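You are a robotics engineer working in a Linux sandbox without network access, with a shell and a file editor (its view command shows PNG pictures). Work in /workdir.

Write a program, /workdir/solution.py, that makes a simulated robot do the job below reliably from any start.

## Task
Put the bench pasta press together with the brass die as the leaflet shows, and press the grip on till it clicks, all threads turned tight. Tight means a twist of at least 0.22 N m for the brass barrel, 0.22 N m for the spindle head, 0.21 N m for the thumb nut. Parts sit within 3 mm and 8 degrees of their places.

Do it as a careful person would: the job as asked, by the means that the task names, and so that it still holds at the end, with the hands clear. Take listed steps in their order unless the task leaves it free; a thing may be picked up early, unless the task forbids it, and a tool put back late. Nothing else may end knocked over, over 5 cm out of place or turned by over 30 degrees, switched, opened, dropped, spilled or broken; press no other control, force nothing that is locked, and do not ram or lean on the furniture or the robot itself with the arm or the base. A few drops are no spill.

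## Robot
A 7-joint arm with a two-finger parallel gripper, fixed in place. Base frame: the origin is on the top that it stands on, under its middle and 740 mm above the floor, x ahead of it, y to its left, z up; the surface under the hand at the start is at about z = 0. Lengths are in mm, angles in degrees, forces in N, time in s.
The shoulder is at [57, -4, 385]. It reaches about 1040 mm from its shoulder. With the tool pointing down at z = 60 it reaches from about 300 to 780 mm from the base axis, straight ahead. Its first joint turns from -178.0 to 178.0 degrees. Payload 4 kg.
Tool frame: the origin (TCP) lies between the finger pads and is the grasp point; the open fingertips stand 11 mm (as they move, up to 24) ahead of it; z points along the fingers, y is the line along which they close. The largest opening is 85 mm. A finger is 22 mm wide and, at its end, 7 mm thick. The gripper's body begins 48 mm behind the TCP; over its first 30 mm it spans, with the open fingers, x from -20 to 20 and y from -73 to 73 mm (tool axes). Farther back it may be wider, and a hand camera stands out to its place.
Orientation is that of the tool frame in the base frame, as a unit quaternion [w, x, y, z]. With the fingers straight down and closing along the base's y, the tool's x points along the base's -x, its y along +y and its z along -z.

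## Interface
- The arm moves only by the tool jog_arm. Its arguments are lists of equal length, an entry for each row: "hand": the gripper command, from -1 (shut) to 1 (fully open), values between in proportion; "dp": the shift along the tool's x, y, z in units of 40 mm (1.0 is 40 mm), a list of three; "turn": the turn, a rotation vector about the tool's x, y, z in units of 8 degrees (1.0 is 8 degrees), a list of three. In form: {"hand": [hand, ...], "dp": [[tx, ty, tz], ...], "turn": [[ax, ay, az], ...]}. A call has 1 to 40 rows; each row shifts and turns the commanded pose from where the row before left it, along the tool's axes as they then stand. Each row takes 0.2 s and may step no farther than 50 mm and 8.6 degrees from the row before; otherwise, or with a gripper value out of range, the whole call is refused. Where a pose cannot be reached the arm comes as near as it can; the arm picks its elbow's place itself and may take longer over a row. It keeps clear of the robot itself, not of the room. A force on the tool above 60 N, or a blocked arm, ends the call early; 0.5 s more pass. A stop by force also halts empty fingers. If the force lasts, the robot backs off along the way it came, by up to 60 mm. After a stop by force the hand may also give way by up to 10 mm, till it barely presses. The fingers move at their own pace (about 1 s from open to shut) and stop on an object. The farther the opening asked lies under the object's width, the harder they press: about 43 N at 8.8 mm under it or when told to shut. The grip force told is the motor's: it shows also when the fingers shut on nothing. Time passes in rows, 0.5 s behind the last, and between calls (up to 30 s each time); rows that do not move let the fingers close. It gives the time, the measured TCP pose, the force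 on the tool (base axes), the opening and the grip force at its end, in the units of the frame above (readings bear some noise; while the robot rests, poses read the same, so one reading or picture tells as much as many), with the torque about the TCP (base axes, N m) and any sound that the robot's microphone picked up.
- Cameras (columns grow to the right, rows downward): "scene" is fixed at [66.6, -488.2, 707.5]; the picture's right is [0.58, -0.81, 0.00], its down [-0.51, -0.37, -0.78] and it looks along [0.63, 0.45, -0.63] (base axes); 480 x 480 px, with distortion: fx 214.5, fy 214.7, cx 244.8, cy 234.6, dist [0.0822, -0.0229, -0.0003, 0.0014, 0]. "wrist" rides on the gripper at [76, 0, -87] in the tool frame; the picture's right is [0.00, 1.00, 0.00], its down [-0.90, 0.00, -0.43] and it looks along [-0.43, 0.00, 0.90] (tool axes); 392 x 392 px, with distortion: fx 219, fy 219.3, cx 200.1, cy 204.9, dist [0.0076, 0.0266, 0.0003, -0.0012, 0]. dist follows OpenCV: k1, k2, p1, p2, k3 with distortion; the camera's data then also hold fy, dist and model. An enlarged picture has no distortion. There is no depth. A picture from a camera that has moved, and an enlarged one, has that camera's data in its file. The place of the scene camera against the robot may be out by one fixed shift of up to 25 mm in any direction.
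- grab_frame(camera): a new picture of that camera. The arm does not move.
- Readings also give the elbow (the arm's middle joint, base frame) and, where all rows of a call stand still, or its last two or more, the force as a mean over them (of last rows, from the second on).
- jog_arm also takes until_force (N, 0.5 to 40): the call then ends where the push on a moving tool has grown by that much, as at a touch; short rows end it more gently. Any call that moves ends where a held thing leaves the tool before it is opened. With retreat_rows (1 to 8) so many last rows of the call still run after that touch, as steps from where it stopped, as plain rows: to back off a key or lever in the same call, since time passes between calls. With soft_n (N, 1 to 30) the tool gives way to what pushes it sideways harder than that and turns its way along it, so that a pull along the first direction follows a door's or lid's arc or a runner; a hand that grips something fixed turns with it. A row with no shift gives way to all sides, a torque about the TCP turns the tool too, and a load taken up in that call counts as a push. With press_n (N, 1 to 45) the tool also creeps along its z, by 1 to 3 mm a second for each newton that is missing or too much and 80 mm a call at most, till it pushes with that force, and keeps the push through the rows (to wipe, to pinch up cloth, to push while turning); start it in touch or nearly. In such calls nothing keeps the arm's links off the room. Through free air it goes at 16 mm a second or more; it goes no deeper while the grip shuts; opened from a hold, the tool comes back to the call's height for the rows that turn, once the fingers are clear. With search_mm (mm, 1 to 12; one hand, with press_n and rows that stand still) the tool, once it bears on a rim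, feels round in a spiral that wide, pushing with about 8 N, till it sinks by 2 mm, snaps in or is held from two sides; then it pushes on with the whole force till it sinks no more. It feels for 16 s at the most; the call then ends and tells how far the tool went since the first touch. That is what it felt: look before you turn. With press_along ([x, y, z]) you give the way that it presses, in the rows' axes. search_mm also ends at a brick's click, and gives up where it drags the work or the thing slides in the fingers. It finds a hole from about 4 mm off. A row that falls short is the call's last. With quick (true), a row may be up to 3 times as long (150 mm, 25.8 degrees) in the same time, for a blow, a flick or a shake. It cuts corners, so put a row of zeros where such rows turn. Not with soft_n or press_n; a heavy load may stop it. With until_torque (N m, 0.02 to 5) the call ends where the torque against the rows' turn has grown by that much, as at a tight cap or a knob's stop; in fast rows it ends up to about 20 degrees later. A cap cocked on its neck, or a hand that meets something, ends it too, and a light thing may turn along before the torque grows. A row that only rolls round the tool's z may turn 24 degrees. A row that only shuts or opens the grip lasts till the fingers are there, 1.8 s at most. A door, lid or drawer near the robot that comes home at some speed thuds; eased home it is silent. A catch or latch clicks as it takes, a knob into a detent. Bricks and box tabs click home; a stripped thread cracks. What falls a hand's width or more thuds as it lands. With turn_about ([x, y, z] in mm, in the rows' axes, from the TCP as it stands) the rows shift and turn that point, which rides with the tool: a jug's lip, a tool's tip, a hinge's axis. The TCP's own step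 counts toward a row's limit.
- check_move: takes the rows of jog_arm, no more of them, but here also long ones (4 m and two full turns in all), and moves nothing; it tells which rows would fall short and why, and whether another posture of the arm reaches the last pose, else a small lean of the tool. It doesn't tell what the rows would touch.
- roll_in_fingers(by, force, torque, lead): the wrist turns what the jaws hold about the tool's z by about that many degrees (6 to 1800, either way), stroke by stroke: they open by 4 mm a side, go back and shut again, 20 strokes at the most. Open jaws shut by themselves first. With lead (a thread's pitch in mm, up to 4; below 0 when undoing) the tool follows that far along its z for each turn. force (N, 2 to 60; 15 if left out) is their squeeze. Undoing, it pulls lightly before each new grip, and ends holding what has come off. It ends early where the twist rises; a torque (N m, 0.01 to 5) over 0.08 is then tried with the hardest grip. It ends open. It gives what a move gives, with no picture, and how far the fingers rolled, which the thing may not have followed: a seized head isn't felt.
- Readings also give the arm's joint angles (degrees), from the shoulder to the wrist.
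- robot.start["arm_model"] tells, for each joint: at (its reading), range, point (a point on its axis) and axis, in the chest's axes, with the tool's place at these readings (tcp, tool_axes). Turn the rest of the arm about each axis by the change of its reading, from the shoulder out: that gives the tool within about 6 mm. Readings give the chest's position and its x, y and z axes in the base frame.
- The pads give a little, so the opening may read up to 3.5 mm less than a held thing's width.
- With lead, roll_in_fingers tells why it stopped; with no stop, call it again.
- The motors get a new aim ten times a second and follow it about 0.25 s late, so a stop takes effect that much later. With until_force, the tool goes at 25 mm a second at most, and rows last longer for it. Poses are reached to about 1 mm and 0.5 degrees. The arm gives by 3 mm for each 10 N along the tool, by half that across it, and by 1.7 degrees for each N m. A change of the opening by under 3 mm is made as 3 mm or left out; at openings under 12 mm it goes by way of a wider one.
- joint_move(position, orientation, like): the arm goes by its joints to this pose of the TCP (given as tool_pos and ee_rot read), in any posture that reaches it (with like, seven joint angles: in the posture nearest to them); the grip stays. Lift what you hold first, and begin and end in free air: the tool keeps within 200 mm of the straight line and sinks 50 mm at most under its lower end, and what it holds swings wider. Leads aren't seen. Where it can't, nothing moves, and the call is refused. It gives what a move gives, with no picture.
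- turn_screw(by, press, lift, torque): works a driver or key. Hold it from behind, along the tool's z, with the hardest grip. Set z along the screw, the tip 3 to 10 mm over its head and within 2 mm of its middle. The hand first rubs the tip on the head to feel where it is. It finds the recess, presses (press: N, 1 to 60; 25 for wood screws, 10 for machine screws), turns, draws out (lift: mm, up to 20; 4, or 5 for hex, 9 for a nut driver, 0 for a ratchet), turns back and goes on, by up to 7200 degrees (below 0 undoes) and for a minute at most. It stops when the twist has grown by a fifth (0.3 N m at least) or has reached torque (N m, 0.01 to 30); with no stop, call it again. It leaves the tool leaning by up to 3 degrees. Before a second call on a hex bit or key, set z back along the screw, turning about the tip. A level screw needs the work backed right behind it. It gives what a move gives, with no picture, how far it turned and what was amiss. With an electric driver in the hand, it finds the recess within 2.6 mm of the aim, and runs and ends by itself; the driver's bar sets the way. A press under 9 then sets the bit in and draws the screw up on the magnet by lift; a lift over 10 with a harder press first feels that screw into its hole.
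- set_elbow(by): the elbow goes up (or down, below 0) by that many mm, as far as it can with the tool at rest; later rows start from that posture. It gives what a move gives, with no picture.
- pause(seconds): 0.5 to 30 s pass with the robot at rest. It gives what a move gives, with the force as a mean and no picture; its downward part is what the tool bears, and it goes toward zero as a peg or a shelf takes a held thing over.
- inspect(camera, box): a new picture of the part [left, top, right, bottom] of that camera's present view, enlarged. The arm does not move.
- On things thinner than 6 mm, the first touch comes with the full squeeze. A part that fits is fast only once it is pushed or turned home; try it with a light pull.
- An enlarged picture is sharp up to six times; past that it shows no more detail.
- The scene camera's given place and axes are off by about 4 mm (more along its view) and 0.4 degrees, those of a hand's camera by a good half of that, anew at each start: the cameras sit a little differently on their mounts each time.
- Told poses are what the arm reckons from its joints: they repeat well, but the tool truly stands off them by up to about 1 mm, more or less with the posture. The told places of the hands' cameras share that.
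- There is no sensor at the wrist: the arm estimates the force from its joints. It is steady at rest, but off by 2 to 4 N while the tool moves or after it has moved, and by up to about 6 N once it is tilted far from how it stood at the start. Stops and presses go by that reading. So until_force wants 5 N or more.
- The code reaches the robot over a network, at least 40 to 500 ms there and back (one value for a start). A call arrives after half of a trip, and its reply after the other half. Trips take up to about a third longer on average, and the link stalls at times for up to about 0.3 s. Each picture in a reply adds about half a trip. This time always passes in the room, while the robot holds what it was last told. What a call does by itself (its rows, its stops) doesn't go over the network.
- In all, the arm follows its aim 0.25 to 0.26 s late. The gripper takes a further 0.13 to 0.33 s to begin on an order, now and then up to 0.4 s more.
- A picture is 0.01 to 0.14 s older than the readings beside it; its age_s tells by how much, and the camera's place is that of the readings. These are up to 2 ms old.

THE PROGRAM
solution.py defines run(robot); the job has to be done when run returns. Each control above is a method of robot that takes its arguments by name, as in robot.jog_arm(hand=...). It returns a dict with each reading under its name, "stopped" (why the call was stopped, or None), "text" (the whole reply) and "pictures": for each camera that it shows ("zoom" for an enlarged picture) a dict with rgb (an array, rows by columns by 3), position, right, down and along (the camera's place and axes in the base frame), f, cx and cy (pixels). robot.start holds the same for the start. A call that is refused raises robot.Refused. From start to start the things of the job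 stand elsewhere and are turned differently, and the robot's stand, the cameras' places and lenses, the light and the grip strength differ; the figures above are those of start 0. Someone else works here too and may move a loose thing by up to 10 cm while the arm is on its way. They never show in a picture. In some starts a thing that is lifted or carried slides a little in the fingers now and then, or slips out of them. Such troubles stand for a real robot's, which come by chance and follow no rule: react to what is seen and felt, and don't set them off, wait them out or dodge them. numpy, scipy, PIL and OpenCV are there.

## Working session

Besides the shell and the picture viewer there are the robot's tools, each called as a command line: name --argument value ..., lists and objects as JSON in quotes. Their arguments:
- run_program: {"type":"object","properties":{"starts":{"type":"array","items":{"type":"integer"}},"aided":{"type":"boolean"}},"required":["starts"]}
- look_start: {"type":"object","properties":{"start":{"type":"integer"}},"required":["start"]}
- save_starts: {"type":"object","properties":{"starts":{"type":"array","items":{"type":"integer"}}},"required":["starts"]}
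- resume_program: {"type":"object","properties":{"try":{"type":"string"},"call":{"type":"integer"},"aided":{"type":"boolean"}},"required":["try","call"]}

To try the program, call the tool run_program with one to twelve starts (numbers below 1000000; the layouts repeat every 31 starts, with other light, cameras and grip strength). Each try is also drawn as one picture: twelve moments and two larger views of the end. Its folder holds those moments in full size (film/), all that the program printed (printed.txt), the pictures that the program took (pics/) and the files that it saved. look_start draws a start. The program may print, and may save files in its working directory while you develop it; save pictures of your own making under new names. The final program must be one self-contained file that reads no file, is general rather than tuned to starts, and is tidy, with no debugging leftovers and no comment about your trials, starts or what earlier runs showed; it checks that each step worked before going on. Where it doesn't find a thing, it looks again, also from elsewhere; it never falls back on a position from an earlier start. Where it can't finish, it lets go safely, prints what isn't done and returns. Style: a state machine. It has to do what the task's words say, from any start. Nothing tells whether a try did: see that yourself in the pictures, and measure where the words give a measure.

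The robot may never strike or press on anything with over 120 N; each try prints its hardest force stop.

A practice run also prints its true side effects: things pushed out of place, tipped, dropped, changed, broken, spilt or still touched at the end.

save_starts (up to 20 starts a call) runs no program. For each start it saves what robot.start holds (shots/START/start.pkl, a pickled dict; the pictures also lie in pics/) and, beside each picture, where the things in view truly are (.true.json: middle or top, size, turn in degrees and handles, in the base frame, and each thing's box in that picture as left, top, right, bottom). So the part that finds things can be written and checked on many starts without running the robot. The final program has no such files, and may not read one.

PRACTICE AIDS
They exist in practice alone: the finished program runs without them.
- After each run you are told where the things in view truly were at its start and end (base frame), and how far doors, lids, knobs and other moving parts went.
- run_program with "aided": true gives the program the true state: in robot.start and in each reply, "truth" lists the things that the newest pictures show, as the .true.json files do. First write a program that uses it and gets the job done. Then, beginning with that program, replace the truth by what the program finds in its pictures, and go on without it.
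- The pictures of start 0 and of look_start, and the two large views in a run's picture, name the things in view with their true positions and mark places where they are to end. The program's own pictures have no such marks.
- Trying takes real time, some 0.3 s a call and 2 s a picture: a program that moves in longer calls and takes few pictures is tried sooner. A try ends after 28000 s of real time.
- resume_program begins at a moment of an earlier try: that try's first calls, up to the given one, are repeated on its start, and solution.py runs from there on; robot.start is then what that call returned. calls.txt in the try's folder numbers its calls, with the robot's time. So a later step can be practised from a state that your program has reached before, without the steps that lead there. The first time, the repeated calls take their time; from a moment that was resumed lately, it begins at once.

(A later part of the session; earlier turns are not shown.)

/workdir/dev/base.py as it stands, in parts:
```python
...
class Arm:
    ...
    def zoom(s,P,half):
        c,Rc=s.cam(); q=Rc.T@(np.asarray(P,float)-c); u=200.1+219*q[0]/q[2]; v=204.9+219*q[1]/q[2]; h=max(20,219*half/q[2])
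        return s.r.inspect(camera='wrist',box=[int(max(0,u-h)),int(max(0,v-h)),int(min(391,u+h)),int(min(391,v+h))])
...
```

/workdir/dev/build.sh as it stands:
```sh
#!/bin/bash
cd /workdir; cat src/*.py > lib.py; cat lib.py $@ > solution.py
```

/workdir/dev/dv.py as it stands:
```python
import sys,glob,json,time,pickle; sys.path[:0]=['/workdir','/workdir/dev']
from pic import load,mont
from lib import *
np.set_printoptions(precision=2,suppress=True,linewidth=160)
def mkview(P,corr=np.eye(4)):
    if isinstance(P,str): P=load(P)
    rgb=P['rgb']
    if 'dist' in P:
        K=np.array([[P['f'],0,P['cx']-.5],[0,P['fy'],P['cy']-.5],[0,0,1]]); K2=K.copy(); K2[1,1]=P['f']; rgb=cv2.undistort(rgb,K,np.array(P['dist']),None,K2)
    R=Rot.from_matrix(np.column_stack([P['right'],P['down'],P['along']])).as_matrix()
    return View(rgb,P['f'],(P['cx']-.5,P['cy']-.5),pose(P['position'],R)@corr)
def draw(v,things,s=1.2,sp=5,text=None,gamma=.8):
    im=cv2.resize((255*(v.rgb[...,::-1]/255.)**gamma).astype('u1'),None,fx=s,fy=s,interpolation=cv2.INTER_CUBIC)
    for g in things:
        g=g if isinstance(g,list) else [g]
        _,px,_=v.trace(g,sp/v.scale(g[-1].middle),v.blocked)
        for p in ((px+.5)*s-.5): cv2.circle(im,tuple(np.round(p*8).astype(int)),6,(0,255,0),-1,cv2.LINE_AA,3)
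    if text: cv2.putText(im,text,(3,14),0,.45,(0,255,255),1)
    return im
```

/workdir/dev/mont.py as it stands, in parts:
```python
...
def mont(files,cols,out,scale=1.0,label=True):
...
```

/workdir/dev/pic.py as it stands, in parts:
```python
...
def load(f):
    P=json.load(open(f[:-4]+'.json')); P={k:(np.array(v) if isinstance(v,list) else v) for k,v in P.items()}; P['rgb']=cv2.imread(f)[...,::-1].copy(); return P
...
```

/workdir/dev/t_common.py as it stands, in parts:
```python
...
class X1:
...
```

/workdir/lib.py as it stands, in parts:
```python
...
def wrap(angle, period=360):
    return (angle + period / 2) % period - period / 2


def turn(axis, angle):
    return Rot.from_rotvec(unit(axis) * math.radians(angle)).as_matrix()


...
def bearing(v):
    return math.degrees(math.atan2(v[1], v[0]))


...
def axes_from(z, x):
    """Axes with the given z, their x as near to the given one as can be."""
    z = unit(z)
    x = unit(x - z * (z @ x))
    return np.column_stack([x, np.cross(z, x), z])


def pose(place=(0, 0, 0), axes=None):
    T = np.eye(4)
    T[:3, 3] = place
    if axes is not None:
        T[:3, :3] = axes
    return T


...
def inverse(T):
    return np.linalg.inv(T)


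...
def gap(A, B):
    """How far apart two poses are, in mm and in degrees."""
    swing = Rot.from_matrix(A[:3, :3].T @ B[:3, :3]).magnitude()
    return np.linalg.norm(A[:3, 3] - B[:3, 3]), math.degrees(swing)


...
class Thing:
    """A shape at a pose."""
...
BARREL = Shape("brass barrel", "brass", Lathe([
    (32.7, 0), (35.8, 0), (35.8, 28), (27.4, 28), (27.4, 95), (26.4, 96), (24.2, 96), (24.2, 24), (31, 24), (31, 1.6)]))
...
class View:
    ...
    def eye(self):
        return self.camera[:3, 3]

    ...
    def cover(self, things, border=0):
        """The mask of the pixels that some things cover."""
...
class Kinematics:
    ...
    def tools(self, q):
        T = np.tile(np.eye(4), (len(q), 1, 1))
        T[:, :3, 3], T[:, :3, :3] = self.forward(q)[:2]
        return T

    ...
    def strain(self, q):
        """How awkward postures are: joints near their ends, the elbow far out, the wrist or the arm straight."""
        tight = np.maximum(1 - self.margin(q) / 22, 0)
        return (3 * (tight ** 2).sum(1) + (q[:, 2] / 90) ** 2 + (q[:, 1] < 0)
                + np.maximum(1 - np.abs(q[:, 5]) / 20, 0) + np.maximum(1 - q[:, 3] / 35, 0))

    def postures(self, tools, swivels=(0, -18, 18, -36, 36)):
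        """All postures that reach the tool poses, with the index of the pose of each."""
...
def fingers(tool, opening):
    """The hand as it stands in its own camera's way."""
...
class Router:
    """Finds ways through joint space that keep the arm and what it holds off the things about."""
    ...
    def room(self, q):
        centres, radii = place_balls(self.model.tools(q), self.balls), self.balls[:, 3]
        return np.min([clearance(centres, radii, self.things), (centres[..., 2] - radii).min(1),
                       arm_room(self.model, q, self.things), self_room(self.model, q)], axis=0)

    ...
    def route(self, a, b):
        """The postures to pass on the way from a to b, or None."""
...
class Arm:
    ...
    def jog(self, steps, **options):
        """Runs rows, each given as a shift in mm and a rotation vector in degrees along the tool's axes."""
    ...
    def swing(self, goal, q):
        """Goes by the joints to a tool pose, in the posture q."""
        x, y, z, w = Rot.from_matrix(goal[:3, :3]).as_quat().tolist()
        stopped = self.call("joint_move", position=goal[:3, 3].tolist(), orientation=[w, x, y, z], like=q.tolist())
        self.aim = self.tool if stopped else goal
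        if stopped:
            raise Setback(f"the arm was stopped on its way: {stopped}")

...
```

```bash
cd /workdir; ls runs/011_start1 runs/011_start1/*/ | head -60; cut -c1-420 runs/011_start1/printed.txt | tail -40; cat runs/011_start1/calls.txt | tail -30 | cut -c1-400
```

```text
runs/011_start1:
calls.txt
film
film.png
pics
printed.txt
solution.py

runs/011_start1/film/:
00_0s.png
01_12s.png
02_20s.png
03_33s.png
04_39s.png
05_45s.png
06_50s.png
07_58s.png
08_64s.png
09_76s.png
10_83s.png
11_83s.png

runs/011_start1/pics/:
000_scene.json
000_scene.png
000_wrist.json
000_wrist.png
002_zoom.json
002_zoom.png
005_zoom.json
005_zoom.png
007_zoom.json
007_zoom.png
010_zoom.json
010_zoom.png
014_zoom.json
014_zoom.png
019_zoom.json
019_zoom.png
025_zoom.json
025_zoom.png
029_zoom.json
029_zoom.png
037_zoom.json
037_zoom.png
044_zoom.json
044_zoom.png
050_zoom.json
050_zoom.png
>> jog_arm {'until_force': 8} 46.3 [386.0, 302.2, 123.5] [-0.4, 0.1, 1.1] [0.05, 0.12, 0.02] 41.3 0.2 {'stopped': "stopped in row 6: the force on the tool changed by as much as was asked; the commanded pose now lies on the row's line, as far along as the tool got", 'stopped in row 6': "the force on the tool changed by as much as was asked; the commanded pose now lies on the row's line, as far along as the tool got"} 
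die at [ -0.2    0.72 100.01]
>> jog_arm {'press_n': 10} 47.4 [386.3, 302.4, 123.3] [-3.3, 0.2, 10.3] [-0.08, 0.25, 0.01] 42.0 1.3 {'mean force': [-2.7, 0.68, 8.08]} []
die at [ 0.05  0.94 99.8 ]
>> jog_arm {} 49.6 [386.5, 302.2, 123.4] [0.4, -0.2, -0.5] [0.1, 0.05, -0.01] 70.3 0.1 {'mean force': [0.47, -0.22, -0.4]} []
>> jog_arm {} 51.0 [386.7, 301.2, 178.3] [-0.1, -0.5, 0.1] [0.02, 0.03, -0.08] 70.3 0.0 {} []
LOOK brass die 0.4 [387.21 301.03  90.6 ] [ 2.94 -0.88 57.22] stack 0.75 [ 0.16  0.02 -0.52]
brass barrel 375 122 (np.float64(2.7368619537566405), 54.8, np.float64(0.9642956166892538), array([ 7.24, -2.63, 44.64]), array([-0.98,  0.  ,  0.17]), 100.0, 19.951785445447143, array([   0.04,   51.87,    0.09,  124.15,  130.44,  -22.39, -104.97]), np.float64(76.8))
>> jog_arm {} 53.8 [386.7, 301.2, 178.4] [-0.1, -0.4, 0.2] [0.0, 0.03, -0.08] 77.3 0.0 {'mean force': [-0.1, -0.44, 0.18]} []
>> joint_move {} 58.4 [553.9, 276.4, 202.0] [-1.2, -0.3, -0.1] [0.38, -0.07, -0.04] 77.3 0.2 {} []
>> joint_move {} 62.7 [366.4, 72.5, 146.5] [-1.1, 0.4, -0.7] [-0.04, 0.11, -0.15] 77.3 0.1 {} []
>> joint_move {} 63.8 [366.6, 73.4, 95.8] [-0.5, -0.5, -0.7] [0.22, 0.15, -0.04] 77.3 0.0 {} []
seen brass barrel 0.6847335506591639 [353.09  91.46  32.69]
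>> jog_arm {} 65.0 [360.5, 82.1, 64.0] [-1.3, 0.8, -0.3] [0.06, 0.02, -0.04] 77.3 0.1 {} []
>> jog_arm {'until_force': 10} 66.5 [356.4, 89.9, 40.2] [-0.9, 1.5, -0.1] [-0.17, -0.2, 0.09] 77.3 0.1 {} []
>> jog_arm {} 68.5 [356.3, 90.0, 40.4] [-1.5, 3.6, 0.3] [-0.25, -0.25, 0.06] 54.0 35.8 {'mean force': [-1.16, 2.64, 0.45]} []
>> jog_arm {} 69.4 [355.8, 90.1, 80.6] [0.6, -1.8, -6.5] [0.25, 0.24, -0.09] 54.0 35.2 {} []
inhand 0.65 [45.65  0.78 -0.16] [-56.53  -0.46   9.37]
>> joint_move {} 72.5 [238.3, 220.4, 132.2] [-3.2, -1.4, -8.1] [0.48, 0.01, -0.61] 54.0 36.0 {} []
REFUSED joint_move was refused: it found no way there; nothing moved
>> joint_move {} 73.7 [238.4, 220.2, 181.8] [-2.4, -0.1, -9.8] [0.56, 0.12, -0.42] 54.0 36.1 {} []
REFUSED joint_move was refused: it found no way there; nothing moved
REFUSED joint_move was refused: it found no way there; nothing moved
>> joint_move {} 76.1 [238.6, 220.3, 372.1] [-3.2, -0.1, -8.9] [0.57, 0.15, -0.49] 54.0 35.9 {} []
>> joint_move {} 83.2 [467.9, 71.7, 103.4] [-1.6, -0.2, -6.4] [0.2, -0.12, -0.15] 54.0 35.3 {} []
REFUSED joint_move was refused: it found no way there; nothing moved
Traceback (most recent call last):
  File "solution.py", line 1025, in run
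    t=direct(x,BARREL,st,c+Z*112,30)
  File "solution.py", line 1006, in direct
    g=hover(x,stack,top,yaws=[bearing(tr.goal[:3,0])])
  File "solution.py", line 992, in hover
    k=x.go([pose(top+Z*gapz,turn(Z,k))@inverse(x.held.pose) for k in yaws],-2)
  File "solution.py", line 954, in go
    raise Setback('no way')
<run_path>.Setback: no way
15 33.2 s inspect
16 34.2 s jog_arm
17 36.0 s jog_arm
18 38.0 s jog_arm
19 38.9 s jog_arm
20 39.0 s inspect
21 39.7 s joint_move
22 41.5 s joint_move
23 43.5 s joint_move
24 43.6 s inspect
25 44.5 s jog_arm
26 46.3 s jog_arm
27 47.4 s jog_arm
28 49.6 s jog_arm
29 51.0 s jog_arm
30 51.0 s inspect
31 53.8 s jog_arm
32 58.4 s joint_move
33 62.7 s joint_move
34 63.8 s joint_move
35 63.9 s inspect
36 65.0 s jog_arm
37 66.5 s jog_arm
38 68.5 s jog_arm
39 69.4 s jog_arm
40 69.5 s inspect
41 72.5 s joint_move
42 73.7 s joint_move
43 76.1 s joint_move
44 83.2 s joint_move
```

View /workdir/start0/pics/000_wrist.png

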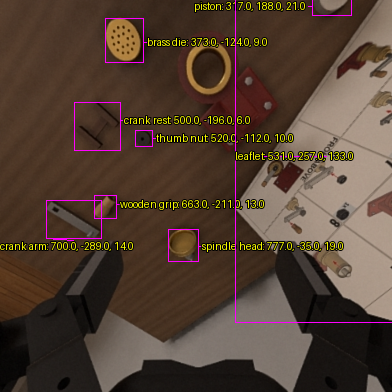

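```bash
cd /workdir; head -50 layouts.txt; ls shots/1 shots/1/pics; python3 -c "
import pickle
s=pickle.load(open('shots/1/start.pkl','rb'))
print(s['text'][:1500]); print(s['arm_model'])"
```

```text
--- 0 [529.5, -4.9, 355.5] [0.0, 0.0, 1.0, 0.0] [-36.5, 38.5, -64.4, 83.5, 34.8, 79.7, 150.9] [  66.6 -488.2  707.5] [ 0.6319  0.4507 -0.6305] 214.5 219.0
    brass barrel [257.0, 31.0, 33.0] [72.0, 72.0, 96.0] 158.0 97 
    brass die [373.0, -124.0, 9.0] [53.0, 53.0, 18.0] -12.0 0 
    crank arm [700.0, -289.0, 14.0] [116.0, 24.0, 28.0] 49.0 0 
    crank rest [500.0, -196.0, 6.0] [68.0, 48.0, 12.0] -45.0 0 
    leaflet [531.0, 257.0, 133.0] [420.0, 193.0, 265.0] -29.0 0 
    piston [317.0, 188.0, 21.0] [47.0, 47.0, 42.0] -28.0 0 
    spindle head [777.0, -35.0, 19.0] [65.0, 65.0, 92.0] 13.0 111 
    thumb nut [520.0, -112.0, 10.0] [28.0, 28.0, 19.0] 83.0 0 
    wooden grip [663.0, -211.0, 13.0] [27.0, 27.0, 52.0] 138.0 86 
--- 1 [248.6, 431.2, 373.3] [0.0, 0.0, 1.0, 0.0] [62.6, 23.8, -5.5, 82.4, 2.3, 73.9, 111.7] [ 405.4 -481.   706.7] [ 0.2075  0.7218 -0.6603] 233.1 219.0
    blue die [120.0, 210.0, 9.0] [53.0, 53.0, 18.0] 0.0 0 
    brass barrel [354.0, 92.0, 33.0] [72.0, 72.0, 96.0] -157.0 97 
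    brass die [282.0, 270.0, 9.0] [53.0, 53.0, 18.0] -134.0 0 
    crank arm [541.0, 183.0, 14.0] [116.0, 24.0, 28.0] -12.0 0 
    leaflet [370.0, 574.0, 133.0] [420.0, 193.0, 265.0] -4.0 0 
    piston [148.0, 403.0, 21.0] [47.0, 47.0, 42.0] -80.0 0 
    spindle head [495.0, 321.0, 19.0] [65.0, 65.0, 92.0] 27.0 111 
    thumb nut [641.0, 144.0, 10.0] [28.0, 28.0, 19.0] -93.0 0 
    wooden grip [750.0, 199.0, 13.0] [27.0, 27.0, 52.0] 145.0 86 
--- 2 [344.4, 296.7, 286.6] [-0.001, 0.0, 1.0, 0.0] [39.8, 21.9, -8.4, 103.3, 3.7, 55.1, 130.3] [397.4 486.5 541.7] [-0.0984 -0.5141 -0.8521] 199.0 219.0
    blue die [120.0, 160.0, 9.0] [53.0, 53.0, 18.0] 0.0 0 
    brass barrel [510.0, 308.0, 33.0] [72.0, 72.0, 96.0] 147.0 97 
    brass die [250.0, 256.0, 9.0] [53.0, 53.0, 18.0] 158.0 0 
    crank arm [643.0, 146.0, 26.0] [116.0, 24.0, 28.0] 145.0 0 
    crank rest [633.0, 166.0, 6.0] [68.0, 48.0, 12.0] -31.0 0 
    leaflet [336.0, 533.0, 133.0] [420.0, 193.0, 265.0] 7.0 0 
    piston [87.0, 347.0, 21.0] [47.0, 47.0, 42.0] 13.0 0 
    spindle head [477.0, 105.0, 19.0] [65.0, 65.0, 92.0] -86.0 111 
    thumb nut [674.0, 281.0, 10.0] [28.0, 28.0, 19.0] 123.0 0 
    wooden grip [613.0, 420.0, 13.0] [27.0, 27.0, 52.0] 147.0 86 
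--- 3 [412.4, 270.4, 318.4] [0.0, 0.0, 1.0, 0.0] [24.6, 24.4, -18.4, 93.7, 8.4, 63.2, 134.8] [225.9 486.1 702.6] [ 0.2238 -0.5302 -0.8178] 185.9 219.0
    blue die [170.0, 160.0, 9.0] [53.0, 53.0, 18.0] 0.0 0 
    brass barrel [470.0, 208.0, 33.0] [72.0, 72.0, 96.0] 127.0 97 
    brass die [287.0, 303.0, 9.0] [53.0, 53.0, 18.0] -22.0 0 
    crank arm [759.0, 103.0, 14.0] [116.0, 24.0, 28.0] -63.0 0 
    crank rest [642.0, 165.0, 6.0] [68.0, 48.0, 12.0] 0.0 0 
    leaflet [356.0, 560.0, 133.0] [420.0, 193.0, 265.0] 2.0 0 
    piston [120.0, 325.0, 21.0] [47.0, 47.0, 42.0] -11.0 0 
    spindle head [555.0, 392.0, 19.0] [65.0, 65.0, 92.0] 122.0 111 
    thumb nut [609.0, 319.0, 10.0] [28.0, 28.0, 19.0] -60.0 0 
    wooden grip [681.0, 292.0, 13.0] [27.0, 27.0, 52.0] -46.0 86 
--- 4 [514.9, -32.3, 320.3] [0.0, -0.001, 1.0, 0.0] [-44.4, 45.7, -75.3, 90.2, 44.8, 79.4, 144.8] [  67.5 -485.5  711. ] [ 0.6693  0.5533 -0.4958] 214.9 219.0
    blue die [233.0, 64.0, 9.0] [53.0, 53.0, 18.0] -45.0 0 
    brass barrel [253.0, 171.0, 33.0] [72.0, 72.0, 96.0] 142.0 97 
    brass die [471.0, -283.0, 9.0] [53.0, 53.0, 18.0] -79.0 0 
    crank arm [574.0, 52.0, 14.0] [116.0, 24.0, 28.0] 140.0 0 
    crank rest [571.0, -266.0, 6.0] [68.0, 48.0, 12.0] -45.0 0 
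    leaflet [669.0, 191.0, 133.0] [420.0, 193.0, 265.0] -42.0 0 
    piston [319.0, 273.0, 21.0] [47.0, 47.0, 42.0] 58.0 0 
shots/1:
pics
start.pkl

shots/1/pics:
000_scene.json
000_scene.png
000_scene.true.json
000_wrist.json
000_wrist.png
000_wrist.true.json
t: 0.0
tool_pos: [248.6, 431.2, 373.3]
ee_rot: [0.0, 0.0, 1.0, 0.0]
wrist_force: [0.0, 0.0, 0.0]
torque: [0.0, 0.0, 0.0]
opening: 85.2
grip_force: 0.0
joint angles: [62.6, 23.8, -5.5, 82.4, 2.3, 73.9, 111.7]
elbow: [143.1, 147.8, 769.9]
chest position: [-0.0, 0.1, 384.9]
chest axes: [[1.0, -0.0002, 0.0], [0.0002, 1.0, 0.0], [0.0, 0.0, 1.0]]
{'at': [62.62, 23.85, -5.47, 82.38, 2.29, 73.87, 111.75], 'range': [[-175.0, 175.0], [-126.0, 126.0], [-175.0, 175.0], [2.0, 145.0], [-175.0, 175.0], [-117.0, 117.0], [-175.0, 175.0]], 'point': [[60.0, 0.0, -128.3], [64.8, -2.5, 0.0], [109.6, 70.1, 192.5], [142.8, 148.1, 385.1], [211.1, 336.5, 327.5], [248.6, 431.1, 298.1], [248.4, 431.2, 130.6]], 'axis': [[0.0, 0.0, 1.0], [-0.888, 0.4599, 0.0], [-0.1859, -0.359, -0.9146], [-0.924, 0.3805, 0.0385], [-0.3559, -0.8923, 0.2776], [-0.9288, 0.3705, 0.0002], [0.0001, -0.0002, 1.0]], 'slides': [False, False, False, False, False, False, False], 'tcp': [248.4, 431.2, -11.4], 'tool_axes': [[-1.0, 0.0, 0.0001], [0.0, 1.0, 0.0002], [-0.0001, 0.0002, -1.0]]}
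```

```bash
cd /workdir; cat > dev/t_jm.py <<'EOF'
def rows_along(a, stops, goal=None):
    dense=[a.joints]
    for s in stops:
        n=int(np.abs(s-dense[-1]).max()*2)+2
        dense+=list(np.linspace(dense[-1],s,n)[1:])
    dense=np.array(dense); T=a.model.tools(dense)
    if goal is not None: T[-1]=goal
    rows=[]; cur=a.aim; last=0
    for k in range(1,len(T)):
        nxt=min(k+1,len(T)-1)
        far,wide=gap(cur,T[nxt])
        if k==len(T)-1 or far>38 or wide>7.5 or np.abs(dense[nxt]-dense[last]).max()>9:
            c=inverse(cur)@T[k]; rows.append(np.append(c[:3,3],Rot.from_matrix(c[:3,:3]).as_rotvec(degrees=True))); cur=T[k]; last=k
    return np.array(rows)
def run(robot):
    import pickle,time
    s0=pickle.load(open('/workdir/shots/1/start.pkl','rb'))
    print(list(robot.start.keys()))
    for k in ('arm_model','pictures'):
        if k not in robot.start or not robot.start[k]: robot.start[k]=s0[k]
    x=X1(robot); a=x.a; a.asked_opening=42.8; del x.W[BARREL]
    x.held=Thing(BARREL,pose([45.65,.78,-.16],axes_from(np.array([-56.53,-.46,9.37]),Y)))
    top=np.array([389.3,300,112.])
    print(a.joints)
    for yaw in range(0,360,30):
        g=pose(top+Z*15,turn(Z,yaw))@inverse(x.held.pose)
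        q,i=a.model.postures(g); r=Router(a.model,list(x.W.values()),54,x.held)
        if len(q): k=np.argmin(a.model.strain(q)); print(yaw,g[:3,2],q[k],a.model.strain(q)[k],r.room(q)[k])
EOF
dev/build.sh dev/t_common.py dev/t_jm.py
```

```text
(no output)
```

resume_program --try "011_start1" --call 39

```text
start 1: the program ran to its end; ended at 69 s after 0 calls; force stops 0; side effects: bp barrel is still touched; picture: runs/012_start1/film.png
truly, at the start (base frame, mm): brass die middle [282.0, 270.0, 9.0], turned -134.0 degrees; piston middle [148.0, 403.0, 21.0], turned -80.0 degrees; crank arm middle [541.0, 183.0, 14.0], turned -12.0 degrees; brass barrel middle [354.0, 92.0, 33.0], turned -157.0 degrees; spindle head middle [495.0, 321.0, 19.0], turned 27.0 degrees; thumb nut middle [641.0, 144.0, 10.0], turned -93.0 degrees; wooden grip middle [750.0, 199.0, 13.0], turned 145.0 degrees; leaflet middle [370.0, 574.0, 133.0], turned -4.0 degrees; blue die middle [120.0, 210.0, 9.0], turned 0.0 degrees
truly, at the end (base frame, mm): brass die middle [281.0, 272.0, 9.0], turned -137.0 degrees; piston middle [148.0, 403.0, 21.0], turned -80.0 degrees; crank arm middle [541.0, 183.0, 14.0], turned -12.0 degrees; brass barrel middle [354.0, 92.0, 73.0], turned -158.0 degrees; spindle head middle [495.0, 321.0, 19.0], turned 27.0 degrees; thumb nut middle [641.0, 144.0, 10.0], turned -93.0 degrees; wooden grip middle [750.0, 199.0, 13.0], turned 145.0 degrees; blue die middle [120.0, 210.0, 9.0], turned 0.0 degrees; crank rest middle [608.0, 217.0, 6.0], turned 8.0 degrees
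['stopped', 'text', 't', 'tool_pos', 'ee_rot', 'wrist_force', 'torque', 'opening', 'grip_force', 'joint angles', 'elbow', "joints allow a turn about the tool's z of", 'chest position', 'chest axes', 'pictures', 'arm_model']
[-17.2  48.5 -23.6 124.5   1.3  20.1  23.4]
30 [ 0.49 -0.85  0.16] [  87.12   93.47   32.68   56.81 -147.53 -107.16 -136.39] 1.0476894583533007 -52.07344997535688
60 [ 0.86 -0.49  0.16] [93.32 84.42 15.7  89.42 58.51 89.38 14.07] 0.030429355753181786 24.341668035915927
90 [0.99 0.   0.16] [ 99.39  87.42  13.55 116.49  83.73  82.89 -21.24] 0.022664111346578295 6.687275305619217
120 [0.85 0.49 0.16] [ 94.63 105.18  18.21 134.08 106.71 103.78 -62.36] 1.2883052309784826 -34.52222909198437
150 [0.49 0.86 0.16] [ -17.2   103.47  -19.33  130.96   77.89  -91.29 -122.5 ] 0.4388509276126044 24.34166803591584
180 [-0.    0.99  0.16] [-14.61  86.73 -13.88 111.29 -78.14  81.96  14.73] 0.023786192887926952 24.34166803591601
210 [-0.49  0.85  0.16] [ -6.6   85.94 -15.72  82.93 -54.92  93.09 -17.82] 0.030518876506129337 24.341668035916022
240 [-0.86  0.49  0.16] [  1.8   96.94 -32.82  47.81 -30.82 113.73 -44.99] 2.307668805365813 9.83658537872859
```

```bash
cd /workdir; python3 - <<'EOF'
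s=open('dev/t_jm.py').read()
i=s.index("    print(a.joints)")
s=s[:i]+'''    r=Router(a.model,list(x.W.values()),54,x.held)
    for yaw in (180,60,210,150,60):
        g=pose(top+Z*15,turn(Z,yaw))@inverse(x.held.pose)
        q,i=a.model.postures(g); k=np.argmin(a.model.strain(q)+np.abs(q-a.joints).max(1)/200); st=r.route(a.joints,q[k])
        print('YAW',yaw,'from',a.joints,'stops',st)
        if not st: continue
        for s in st:
            rows=rows_along(a,[s]); t=time.time(); a.jog(rows); print('ROWS',len(rows),'plan',s,'got',a.joints,gap(a.tool,a.model.tools(s[None])[0]),time.time()-t)
        try:
            t=time.time(); a.swing(g,q[k]); print('FIX',a.joints,time.time()-t)
        except Setback as e: print('REFUSED',e,time.time()-t)
'''
open('dev/t_jm.py','w').write(s)
EOF
dev/build.sh dev/t_common.py dev/t_jm.py
```

```text
(no output)
```

resume_program --try "011_start1" --call 39

```text
start 1: the program ran to its end; ended at 88 s after 11 calls; force stops 0; side effects: bp barrel is still touched; picture: runs/013_start1/film.png
truly, at the start (base frame, mm): brass die middle [282.0, 270.0, 9.0], turned -134.0 degrees; piston middle [148.0, 403.0, 21.0], turned -80.0 degrees; crank arm middle [541.0, 183.0, 14.0], turned -12.0 degrees; brass barrel middle [354.0, 92.0, 33.0], turned -157.0 degrees; spindle head middle [495.0, 321.0, 19.0], turned 27.0 degrees; thumb nut middle [641.0, 144.0, 10.0], turned -93.0 degrees; wooden grip middle [750.0, 199.0, 13.0], turned 145.0 degrees; leaflet middle [370.0, 574.0, 133.0], turned -4.0 degrees; blue die middle [120.0, 210.0, 9.0], turned 0.0 degrees
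truly, at the end (base frame, mm): piston middle [148.0, 403.0, 21.0], turned -80.0 degrees; crank arm middle [541.0, 183.0, 14.0], turned -12.0 degrees; brass barrel middle [391.0, 302.0, 174.0], turned -104.0 degrees; spindle head middle [495.0, 321.0, 19.0], turned 27.0 degrees; thumb nut middle [641.0, 144.0, 10.0], turned -93.0 degrees; wooden grip middle [750.0, 199.0, 13.0], turned 145.0 degrees; leaflet middle [370.0, 574.0, 133.0], turned -4.0 degrees; crank rest middle [608.0, 217.0, 6.0], turned 8.0 degrees
  79.49, -16.72,  88.08, -56.06,  92.96, -19.4 ]), array([ -6.6 ,  85.94, -15.72,  82.93, -54.92,  93.09, -17.82])]
>> jog_arm {} 78.0 [389.2, 292.8, 222.2] [-3.8, -1.5, -10.5] [0.96, 0.16, -0.86] 53.5 35.4 {} []
ROWS 2 plan [-14.97  79.84 -15.12 116.65 -79.41  81.79  13.25] got [-15.2  79.7 -15.3 116.9 -79.4  81.5  13.4] (np.float64(0.6637678029639993), 0.13320435986129667) 2.5541234016418457
>> jog_arm {} 79.6 [393.7, 293.5, 221.1] [-2.4, -0.3, -8.3] [0.57, 0.44, -0.36] 53.5 35.8 {} []
ROWS 5 plan [ -7.29  79.49 -16.72  88.08 -56.06  92.96 -19.4 ] got [ -5.4  78.9 -13.5  88.2 -58.1  95.1 -17.9] (np.float64(1.1077596012615238), 0.2155555935708325) 3.8412184715270996
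>> jog_arm {} 80.7 [393.1, 294.0, 171.5] [-3.6, 0.0, -7.5] [0.46, 0.42, -0.6] 53.5 35.8 {} []
ROWS 2 plan [ -6.6   85.94 -15.72  82.93 -54.92  93.09 -17.82] got [ -4.9  85.4 -12.9  83.3 -57.1  94.9 -16.2] (np.float64(0.6177173727813378), 0.26802638127499284) 2.812356948852539
>> joint_move {} 81.7 [393.1, 294.0, 171.5] [-2.5, -1.4, -9.1] [0.62, 0.46, -0.51] 53.5 35.3 {} []
FIX [ -6.8  86.  -16.   83.1 -54.9  92.7 -17.8] 1.803471565246582
YAW 150 from [ -6.8  86.  -16.   83.1 -54.9  92.7 -17.8] stops [array([ -8.34,  71.91, -18.38,  93.  , -57.77,  93.13, -22.35]), array([ -17.11,   98.13,  -22.09,  138.37, -105.39,   91.32,   60.  ]), array([ -17.18,  103.46,  -19.36,  131.1 , -102.14,   91.31,   57.64])]
>> jog_arm {} 83.1 [393.7, 293.9, 281.5] [-3.6, -2.6, -8.4] [0.64, 0.51, -0.82] 53.5 35.6 {} []
ROWS 4 plan [ -8.34  71.91 -18.38  93.   -57.77  93.13 -22.35] got [ -8.5  71.9 -18.6  93.  -57.6  93.  -22.5] (np.float64(0.6213168273693597), 0.1596270244878723) 2.9214277267456055
>> jog_arm {} 85.7 [385.4, 294.0, 221.4] [-2.5, -0.9, -7.8] [0.81, 0.2, -0.4] 53.5 35.1 {} []
ROWS 10 plan [ -17.11   98.13  -22.09  138.37 -105.39   91.32   60.  ] got [ -20.9   99.9  -25.3  138.4 -105.6   85.8   61.7] (np.float64(1.0503756230891304), 0.29244006971112335) 5.96895432472229
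>> jog_arm {} 86.8 [385.5, 293.3, 171.1] [-2.5, 0.2, -7.4] [0.7, 0.07, -0.43] 53.5 35.3 {} []
ROWS 2 plan [ -17.18  103.46  -19.36  131.1  -102.14   91.31   57.64] got [ -21.1  105.   -21.9  131.  -101.4   85.9   58.7] (np.float64(1.1043150554583434), 0.18317751358130965) 3.3724441528320312
>> joint_move {} 87.8 [386.1, 293.6, 171.3] [-3.1, -0.8, -6.9] [0.52, 0.03, -0.45] 53.5 35.9 {} []
FIX [ -17.4  103.4  -19.5  131.  -102.1   90.9   57.6] 3.3894193172454834
YAW 60 from [ -17.4  103.4  -19.5  131.  -102.1   90.9   57.6] stops None
```

```bash
cd /workdir; cut -c1-330 runs/013_start1/printed.txt | head -14; nproc; uptime
```

```text
['stopped', 'text', 't', 'tool_pos', 'ee_rot', 'wrist_force', 'torque', 'opening', 'grip_force', 'joint angles', 'elbow', "joints allow a turn about the tool's z of", 'chest position', 'chest axes', 'pictures', 'arm_model']
YAW 180 from [-17.2  48.5 -23.6 124.5   1.3  20.1  23.4] stops [array([-19.48,  40.83, -26.79, 124.11,  -0.58,  28.12,  22.86]), array([-14.61,  86.73, -13.88, 111.29, -78.14,  81.96,  14.73])]
>> jog_arm {} 70.4 [356.5, 90.3, 130.7] [-0.1, 0.1, -5.8] [0.16, 0.01, -0.02] 54.0 35.6 {} []
ROWS 2 plan [-19.48  40.83 -26.79 124.11  -0.58  28.12  22.86] got [-19.5  40.9 -26.8 124.   -0.6  28.2  23. ] (np.float64(0.5495439265992966), 0.13676138517866748) 2.1317460536956787
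>> jog_arm {} 74.6 [390.8, 292.4, 170.9] [-3.6, -0.3, -9.5] [0.79, 0.28, -0.72] 53.5 35.7 {} []
ROWS 18 plan [-14.61  86.73 -13.88 111.29 -78.14  81.96  14.73] got [-36.2  98.7 -39.2 110.6 -58.9  51.    2.1] (np.float64(1.6176676372431007), 0.38145633310876437) 8.496917009353638
>> joint_move {} 76.9 [389.9, 293.1, 171.7] [-2.9, -1.8, -9.2] [0.65, 0.36, -0.54] 53.5 36.0 {} []
FIX [-14.4  86.8 -13.8 111.  -78.   82.2  14.6] 5.332738876342773
YAW 60 from [-14.4  86.8 -13.8 111.  -78.   82.2  14.6] stops None
YAW 210 from [-14.4  86.8 -13.8 111.  -78.   82.2  14.6] stops [array([-14.97,  79.84, -15.12, 116.65, -79.41,  81.79,  13.25]), array([ -7.29,  79.49, -16.72,  88.08, -56.06,  92.96, -19.4 ]), array([ -6.6 ,  85.94, -15.72,  82.93, -54.92,  93.09, -17.82])]
>> jog_arm {} 78.0 [389.2, 292.8, 222.2] [-3.8, -1.5, -10.5] [0.96, 0.16, -0.86] 53.5 35.4 {} []
ROWS 2 plan [-14.97  79.84 -15.12 116.65 -79.41  81.79  13.25] got [-15.2  79.7 -15.3 116.9 -79.4  81.5  13.4] (np.float64(0.6637678029639993), 0.13320435986129667) 2.5541234016418457
>> jog_arm {} 79.6 [393.7, 293.5, 221.1] [-2.4, -0.3, -8.3] [0.57, 0.44, -0.36] 53.5 35.8 {} []
ROWS 5 plan [ -7.29  79.49 -16.72  88.08 -56.06  92.96 -19.4 ] got [ -5.4  78.9 -13.5  88.2 -58.1  95.1 -17.9] (np.float64(1.1077596012615238), 0.2155555935708325) 3.8412184715270996
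2
 18:23:51 up 26 min,  0 users,  load average: 0.01, 0.05, 0.07
```

View /workdir/runs/013_start1/film.png

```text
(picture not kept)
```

```bash
cd /workdir
python3 - <<'EOF'
import sys; sys.path.insert(0,'dev')
from dv import *
for f in sorted(glob.glob('data/meas1/*zoom.png'))[:4]+sorted(glob.glob('data/meas1/pics/*zoom.png'))[:4]:
    P=load(f); print(f,P['rgb'].shape,P['f'])
print(open('shots/1/pics/000_wrist.true.json').read()[:600])
mont([f'shots/{k}/pics/000_wrist.png' for k in range(31)],8,'tmp/m.png',0.55,False)
EOF
ls data/meas1 | head
```

```text
data/meas1/002_zoom.png (392, 392, 3) 636.5
data/meas1/008_zoom.png (392, 392, 3) 622.9
data/meas1/010_zoom.png (392, 392, 3) 637.2
data/meas1/012_zoom.png (392, 392, 3) 622.9
{"time_s": 0.0, "things": [{"name": "brass die", "centre": [282.0, 270.0, 9.0], "size": [53.0, 53.0, 18.0], "yaw": -134.0, "tilt": 0, "foot_top_z": [0.0, 18.0], "box": [108, 142, 136, 170]}, {"name": "piston", "centre": [148.0, 403.0, 21.0], "size": [47.0, 47.0, 42.0], "yaw": -80.0, "tilt": 0, "foot_top_z": [0.0, 42.0], "box": [172, 64, 198, 96]}, {"name": "crank arm", "centre": [541.0, 183.0, 14.0], "size": [116.0, 24.0, 28.0], "yaw": -12.0, "tilt": 0, "foot_top_z": [0.0, 28.0]}, {"name": "brass barrel", "centre": [354.0, 92.0, 33.0], "size": [72.0, 72.0, 96.0], "yaw": -157.0, "tilt": 97, "fo
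000_scene.json
000_scene.png
000_wrist.json
000_wrist.png
002_zoom.json
002_zoom.png
008_zoom.json
008_zoom.png
010_zoom.json
010_zoom.png
```

View /workdir/tmp/m.png

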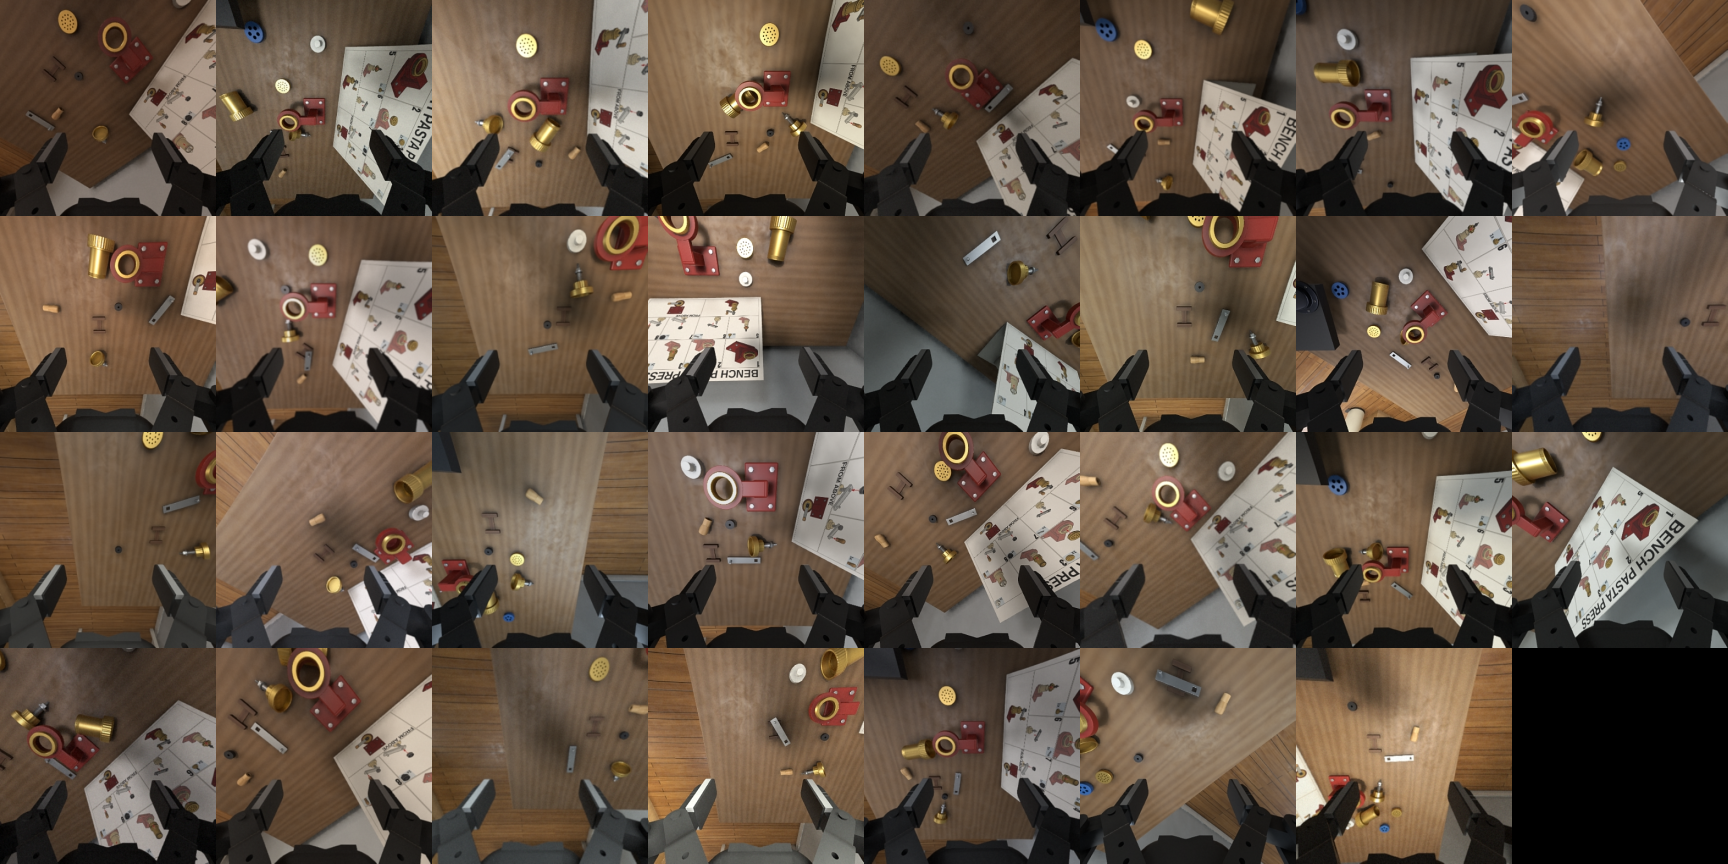

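```bash
cd /workdir; python3 - <<'EOF'
import sys; sys.path.insert(0,'dev')
from dv import *
L={}
for k in range(31):
    s=pickle.load(open(f'shots/{k}/start.pkl','rb')); th={}
    for c in ('scene','wrist'):
        for t in json.load(open(f'shots/{k}/pics/000_{c}.true.json'))['things']: th[t['name']]=t
    L[k]=(np.array(s['tool_pos']),th)
im=np.full((800,1600,3),255,'u1')
col={'brass die':(0,200,255),'piston':(150,150,150),'crank arm':(255,100,0),'brass barrel':(0,140,200),'spindle head':(0,0,255),'thumb nut':(0,0,0),'wooden grip':(0,180,0),'blue die':(255,0,0),'crank rest':(120,0,120),'leaflet':(255,200,200)}
for k,(p,th) in L.items():
    b=bearing(p); rel=[]
    for n,t in th.items():
        if n not in col: print('other',k,n,t['centre'],t['size']); continue
        c=np.array(t['centre']); u=turn(Z,-b)@c
        cv2.circle(im,(int(400-u[1]*.42),int(600-u[0]*.42)),4,col[n],-1)
        cv2.circle(im,(int(1200-c[1]*.42),int(500-c[0]*.42)),4,col[n],-1)
        if n not in('leaflet','blue die'): rel.append(wrap(bearing(c)-b))
    print(k,p,round(b),'rel',np.round([min(rel),max(rel)]),len(th),'leaf',th.get('leaflet',{}).get('centre'),th.get('leaflet',{}).get('yaw'))
for r in (200,400,600,800):
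    cv2.circle(im,(400,600),int(r*.42),(200,200,200),1); cv2.circle(im,(1200,500),int(r*.42),(200,200,200),1)
cv2.imwrite('tmp/m.png',im)
EOF
```

```text
0 [529.5  -4.9 355.5] -1 rel [-22.  31.] 9 leaf [531.0, 257.0, 133.0] -29.0
1 [248.6 431.2 373.3] 60 rel [-47.  10.] 9 leaf [370.0, 574.0, 133.0] -4.0
2 [344.4 296.7 286.6] 41 rel [-28.  35.] 10 leaf [336.0, 533.0, 133.0] 7.0
3 [412.4 270.4 318.4] 33 rel [-26.  36.] 10 leaf [356.0, 560.0, 133.0] 2.0
4 [514.9 -32.3 320.3] -4 rel [-27.  44.] 10 leaf [669.0, 191.0, 133.0] -42.0
5 [254.9 453.3 358.9] 61 rel [-50.  21.] 9 leaf [477.0, 583.0, 133.0] -5.0
6 [254.8 480.1 307.3] 62 rel [-49.  28.] 9 leaf [390.0, 599.0, 133.0] 4.0
7 [390.8 325.1 297.8] 40 rel [-62. -13.] 8 leaf None None
8 [479.4 255.2 345. ] 28 rel [-23.  39.] 8 leaf None None
9 [369.2 388.2 340.4] 46 rel [-40.   9.] 9 leaf [489.0, 555.0, 133.0] -11.0
10 [524.2 141.4 319.8] 15 rel [-4. 69.] 8 leaf None None
11 [ 436.4 -144.7  389.6] -18 rel [-62.   3.] 8 leaf [550.0, -341.0, 133.0] -89.0
12 [ 528.7 -179.5  342.6] -19 rel [-3. 51.] 8 leaf None None
13 [536.4 133.9 289.7] 14 rel [-13.  29.] 9 leaf [394.0, 507.0, 133.0] 2.0
14 [-47.1 457.3 361.4] 96 rel [-36.   8.] 9 leaf [-103.0, 723.0, 133.0] 44.0
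15 [538.7 -71.7 280.2] -8 rel [20. 95.] 8 leaf None None
16 [498.2 -65.6 357.2] -8 rel [ 5. 67.] 8 leaf None None
17 [ 347.4 -331.8  322.5] -44 rel [-1. 65.] 8 leaf None None
18 [222.6 402.8 315.2] 61 rel [-58.   4.] 8 leaf None None
19 [466.3 323.3 284. ] 35 rel [-19.  36.] 9 leaf [346.0, 548.0, 133.0] -5.0
20 [502.7  51.6 371.8] 6 rel [-33.  62.] 9 leaf [550.0, 225.0, 133.0] -45.0
21 [543.2  -7.3 348.1] -1 rel [-33.  14.] 9 leaf [551.0, 205.0, 133.0] -40.0
22 [199.7 414.1 333.4] 64 rel [-53.  27.] 9 leaf [310.0, 590.0, 133.0] -3.0
23 [505.  245.6 327.3] 26 rel [-61.   3.] 8 leaf [606.0, 174.0, 133.0] -36.0
24 [438.5 132.9 293.6] 17 rel [-53.  21.] 9 leaf [573.0, 249.0, 133.0] -44.0
25 [542.5  39.  291.3] 4 rel [-27.  53.] 9 leaf [558.0, 284.0, 133.0] -47.0
26 [542.2 -29.9 357.2] -3 rel [11. 65.] 8 leaf None None
27 [448.5 101.3 391. ] 13 rel [ 7. 59.] 8 leaf None None
28 [246.6 387.9 359.2] 58 rel [-44.  29.] 8 leaf [302.0, 593.0, 133.0] 3.0
29 [541.5  44.7 289.8] 5 rel [-35.  12.] 8 leaf None None
30 [243.5 402.1 367. ] 59 rel [-50.  -1.] 8 leaf None None
```

View /workdir/tmp/m.png

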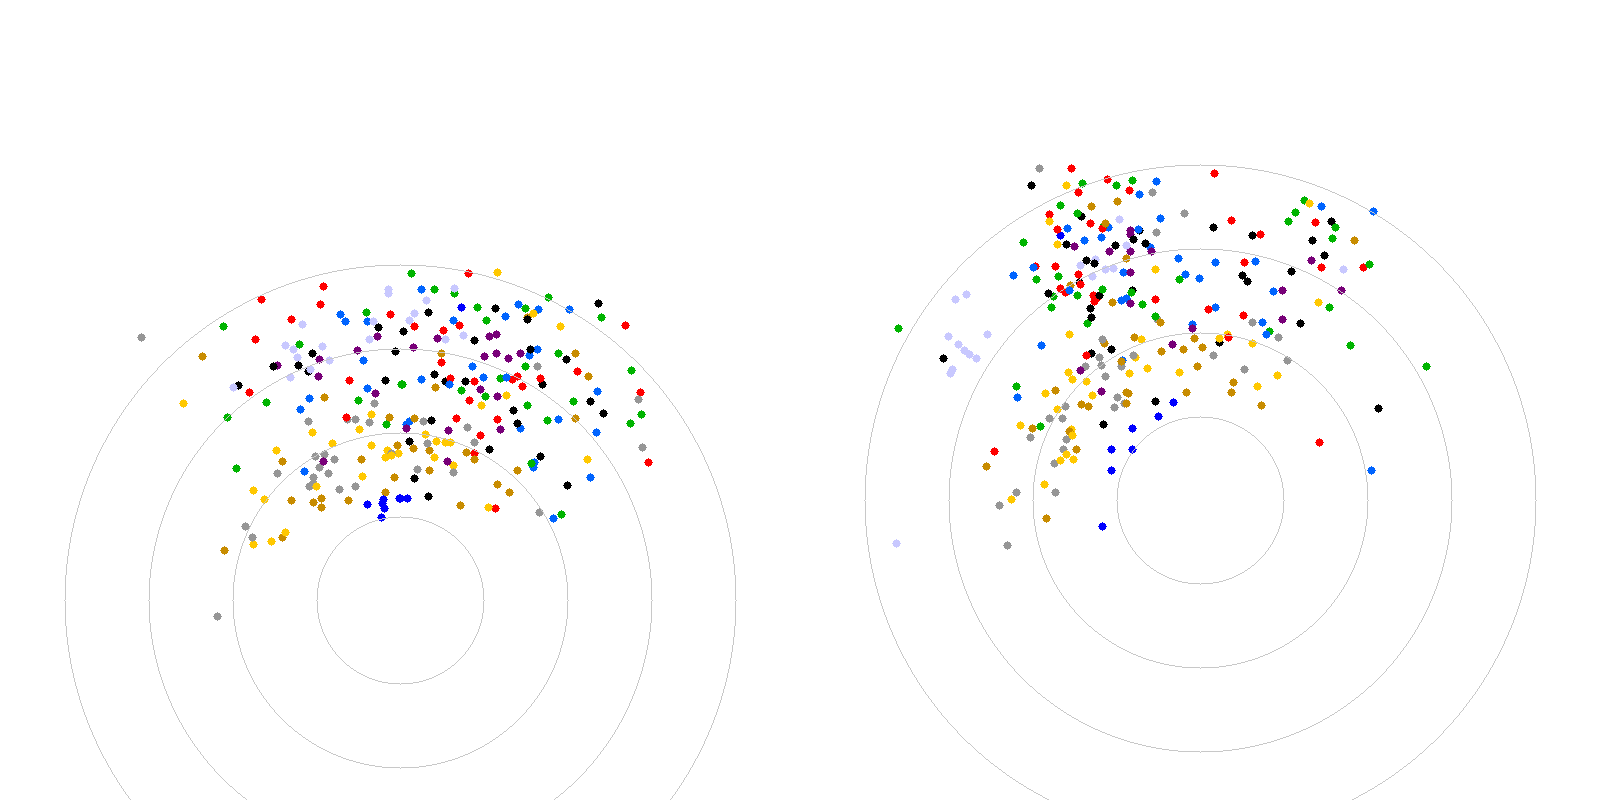

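```bash
cd /workdir; cat > tmp/odd.py <<'EOF'
import sys; sys.path.insert(0,'dev')
from dv import *
def oddness(view):
    scale=view.focal/view.eye[2]
    size=2*min(int(75*scale),60)+1
    d=np.log((cv2.GaussianBlur(view.rgb.astype('f4'),(0,0),.7)+10)/(cv2.medianBlur(view.rgb,size)+np.float32(10)))
    light=d.mean(2); tint=np.linalg.norm(d-light[...,None],axis=2)
    odd=np.clip(np.hypot(tint/.07,light/np.where(light>0,.16,.3))-1,0,1.5)/1.5
    return odd*(view.blocked==0)
ims=[]
for k in range(31):
    s=pickle.load(open(f'shots/{k}/start.pkl','rb')); v=mkview(f'shots/{k}/pics/000_wrist.png')
    w,x,y,z=s['ee_rot']; T=pose(s['tool_pos'],Rot.from_quat([x,y,z,w]).as_matrix())
    v.blocked=v.cover([fingers(T,85)],4)
    o=oddness(v); ims.append(cv2.cvtColor((o*255).astype('u1'),cv2.COLOR_GRAY2BGR))
mont(ims,8,'tmp/m.png',.55)
EOF
python3 tmp/odd.py
```

```text
(no output)
```

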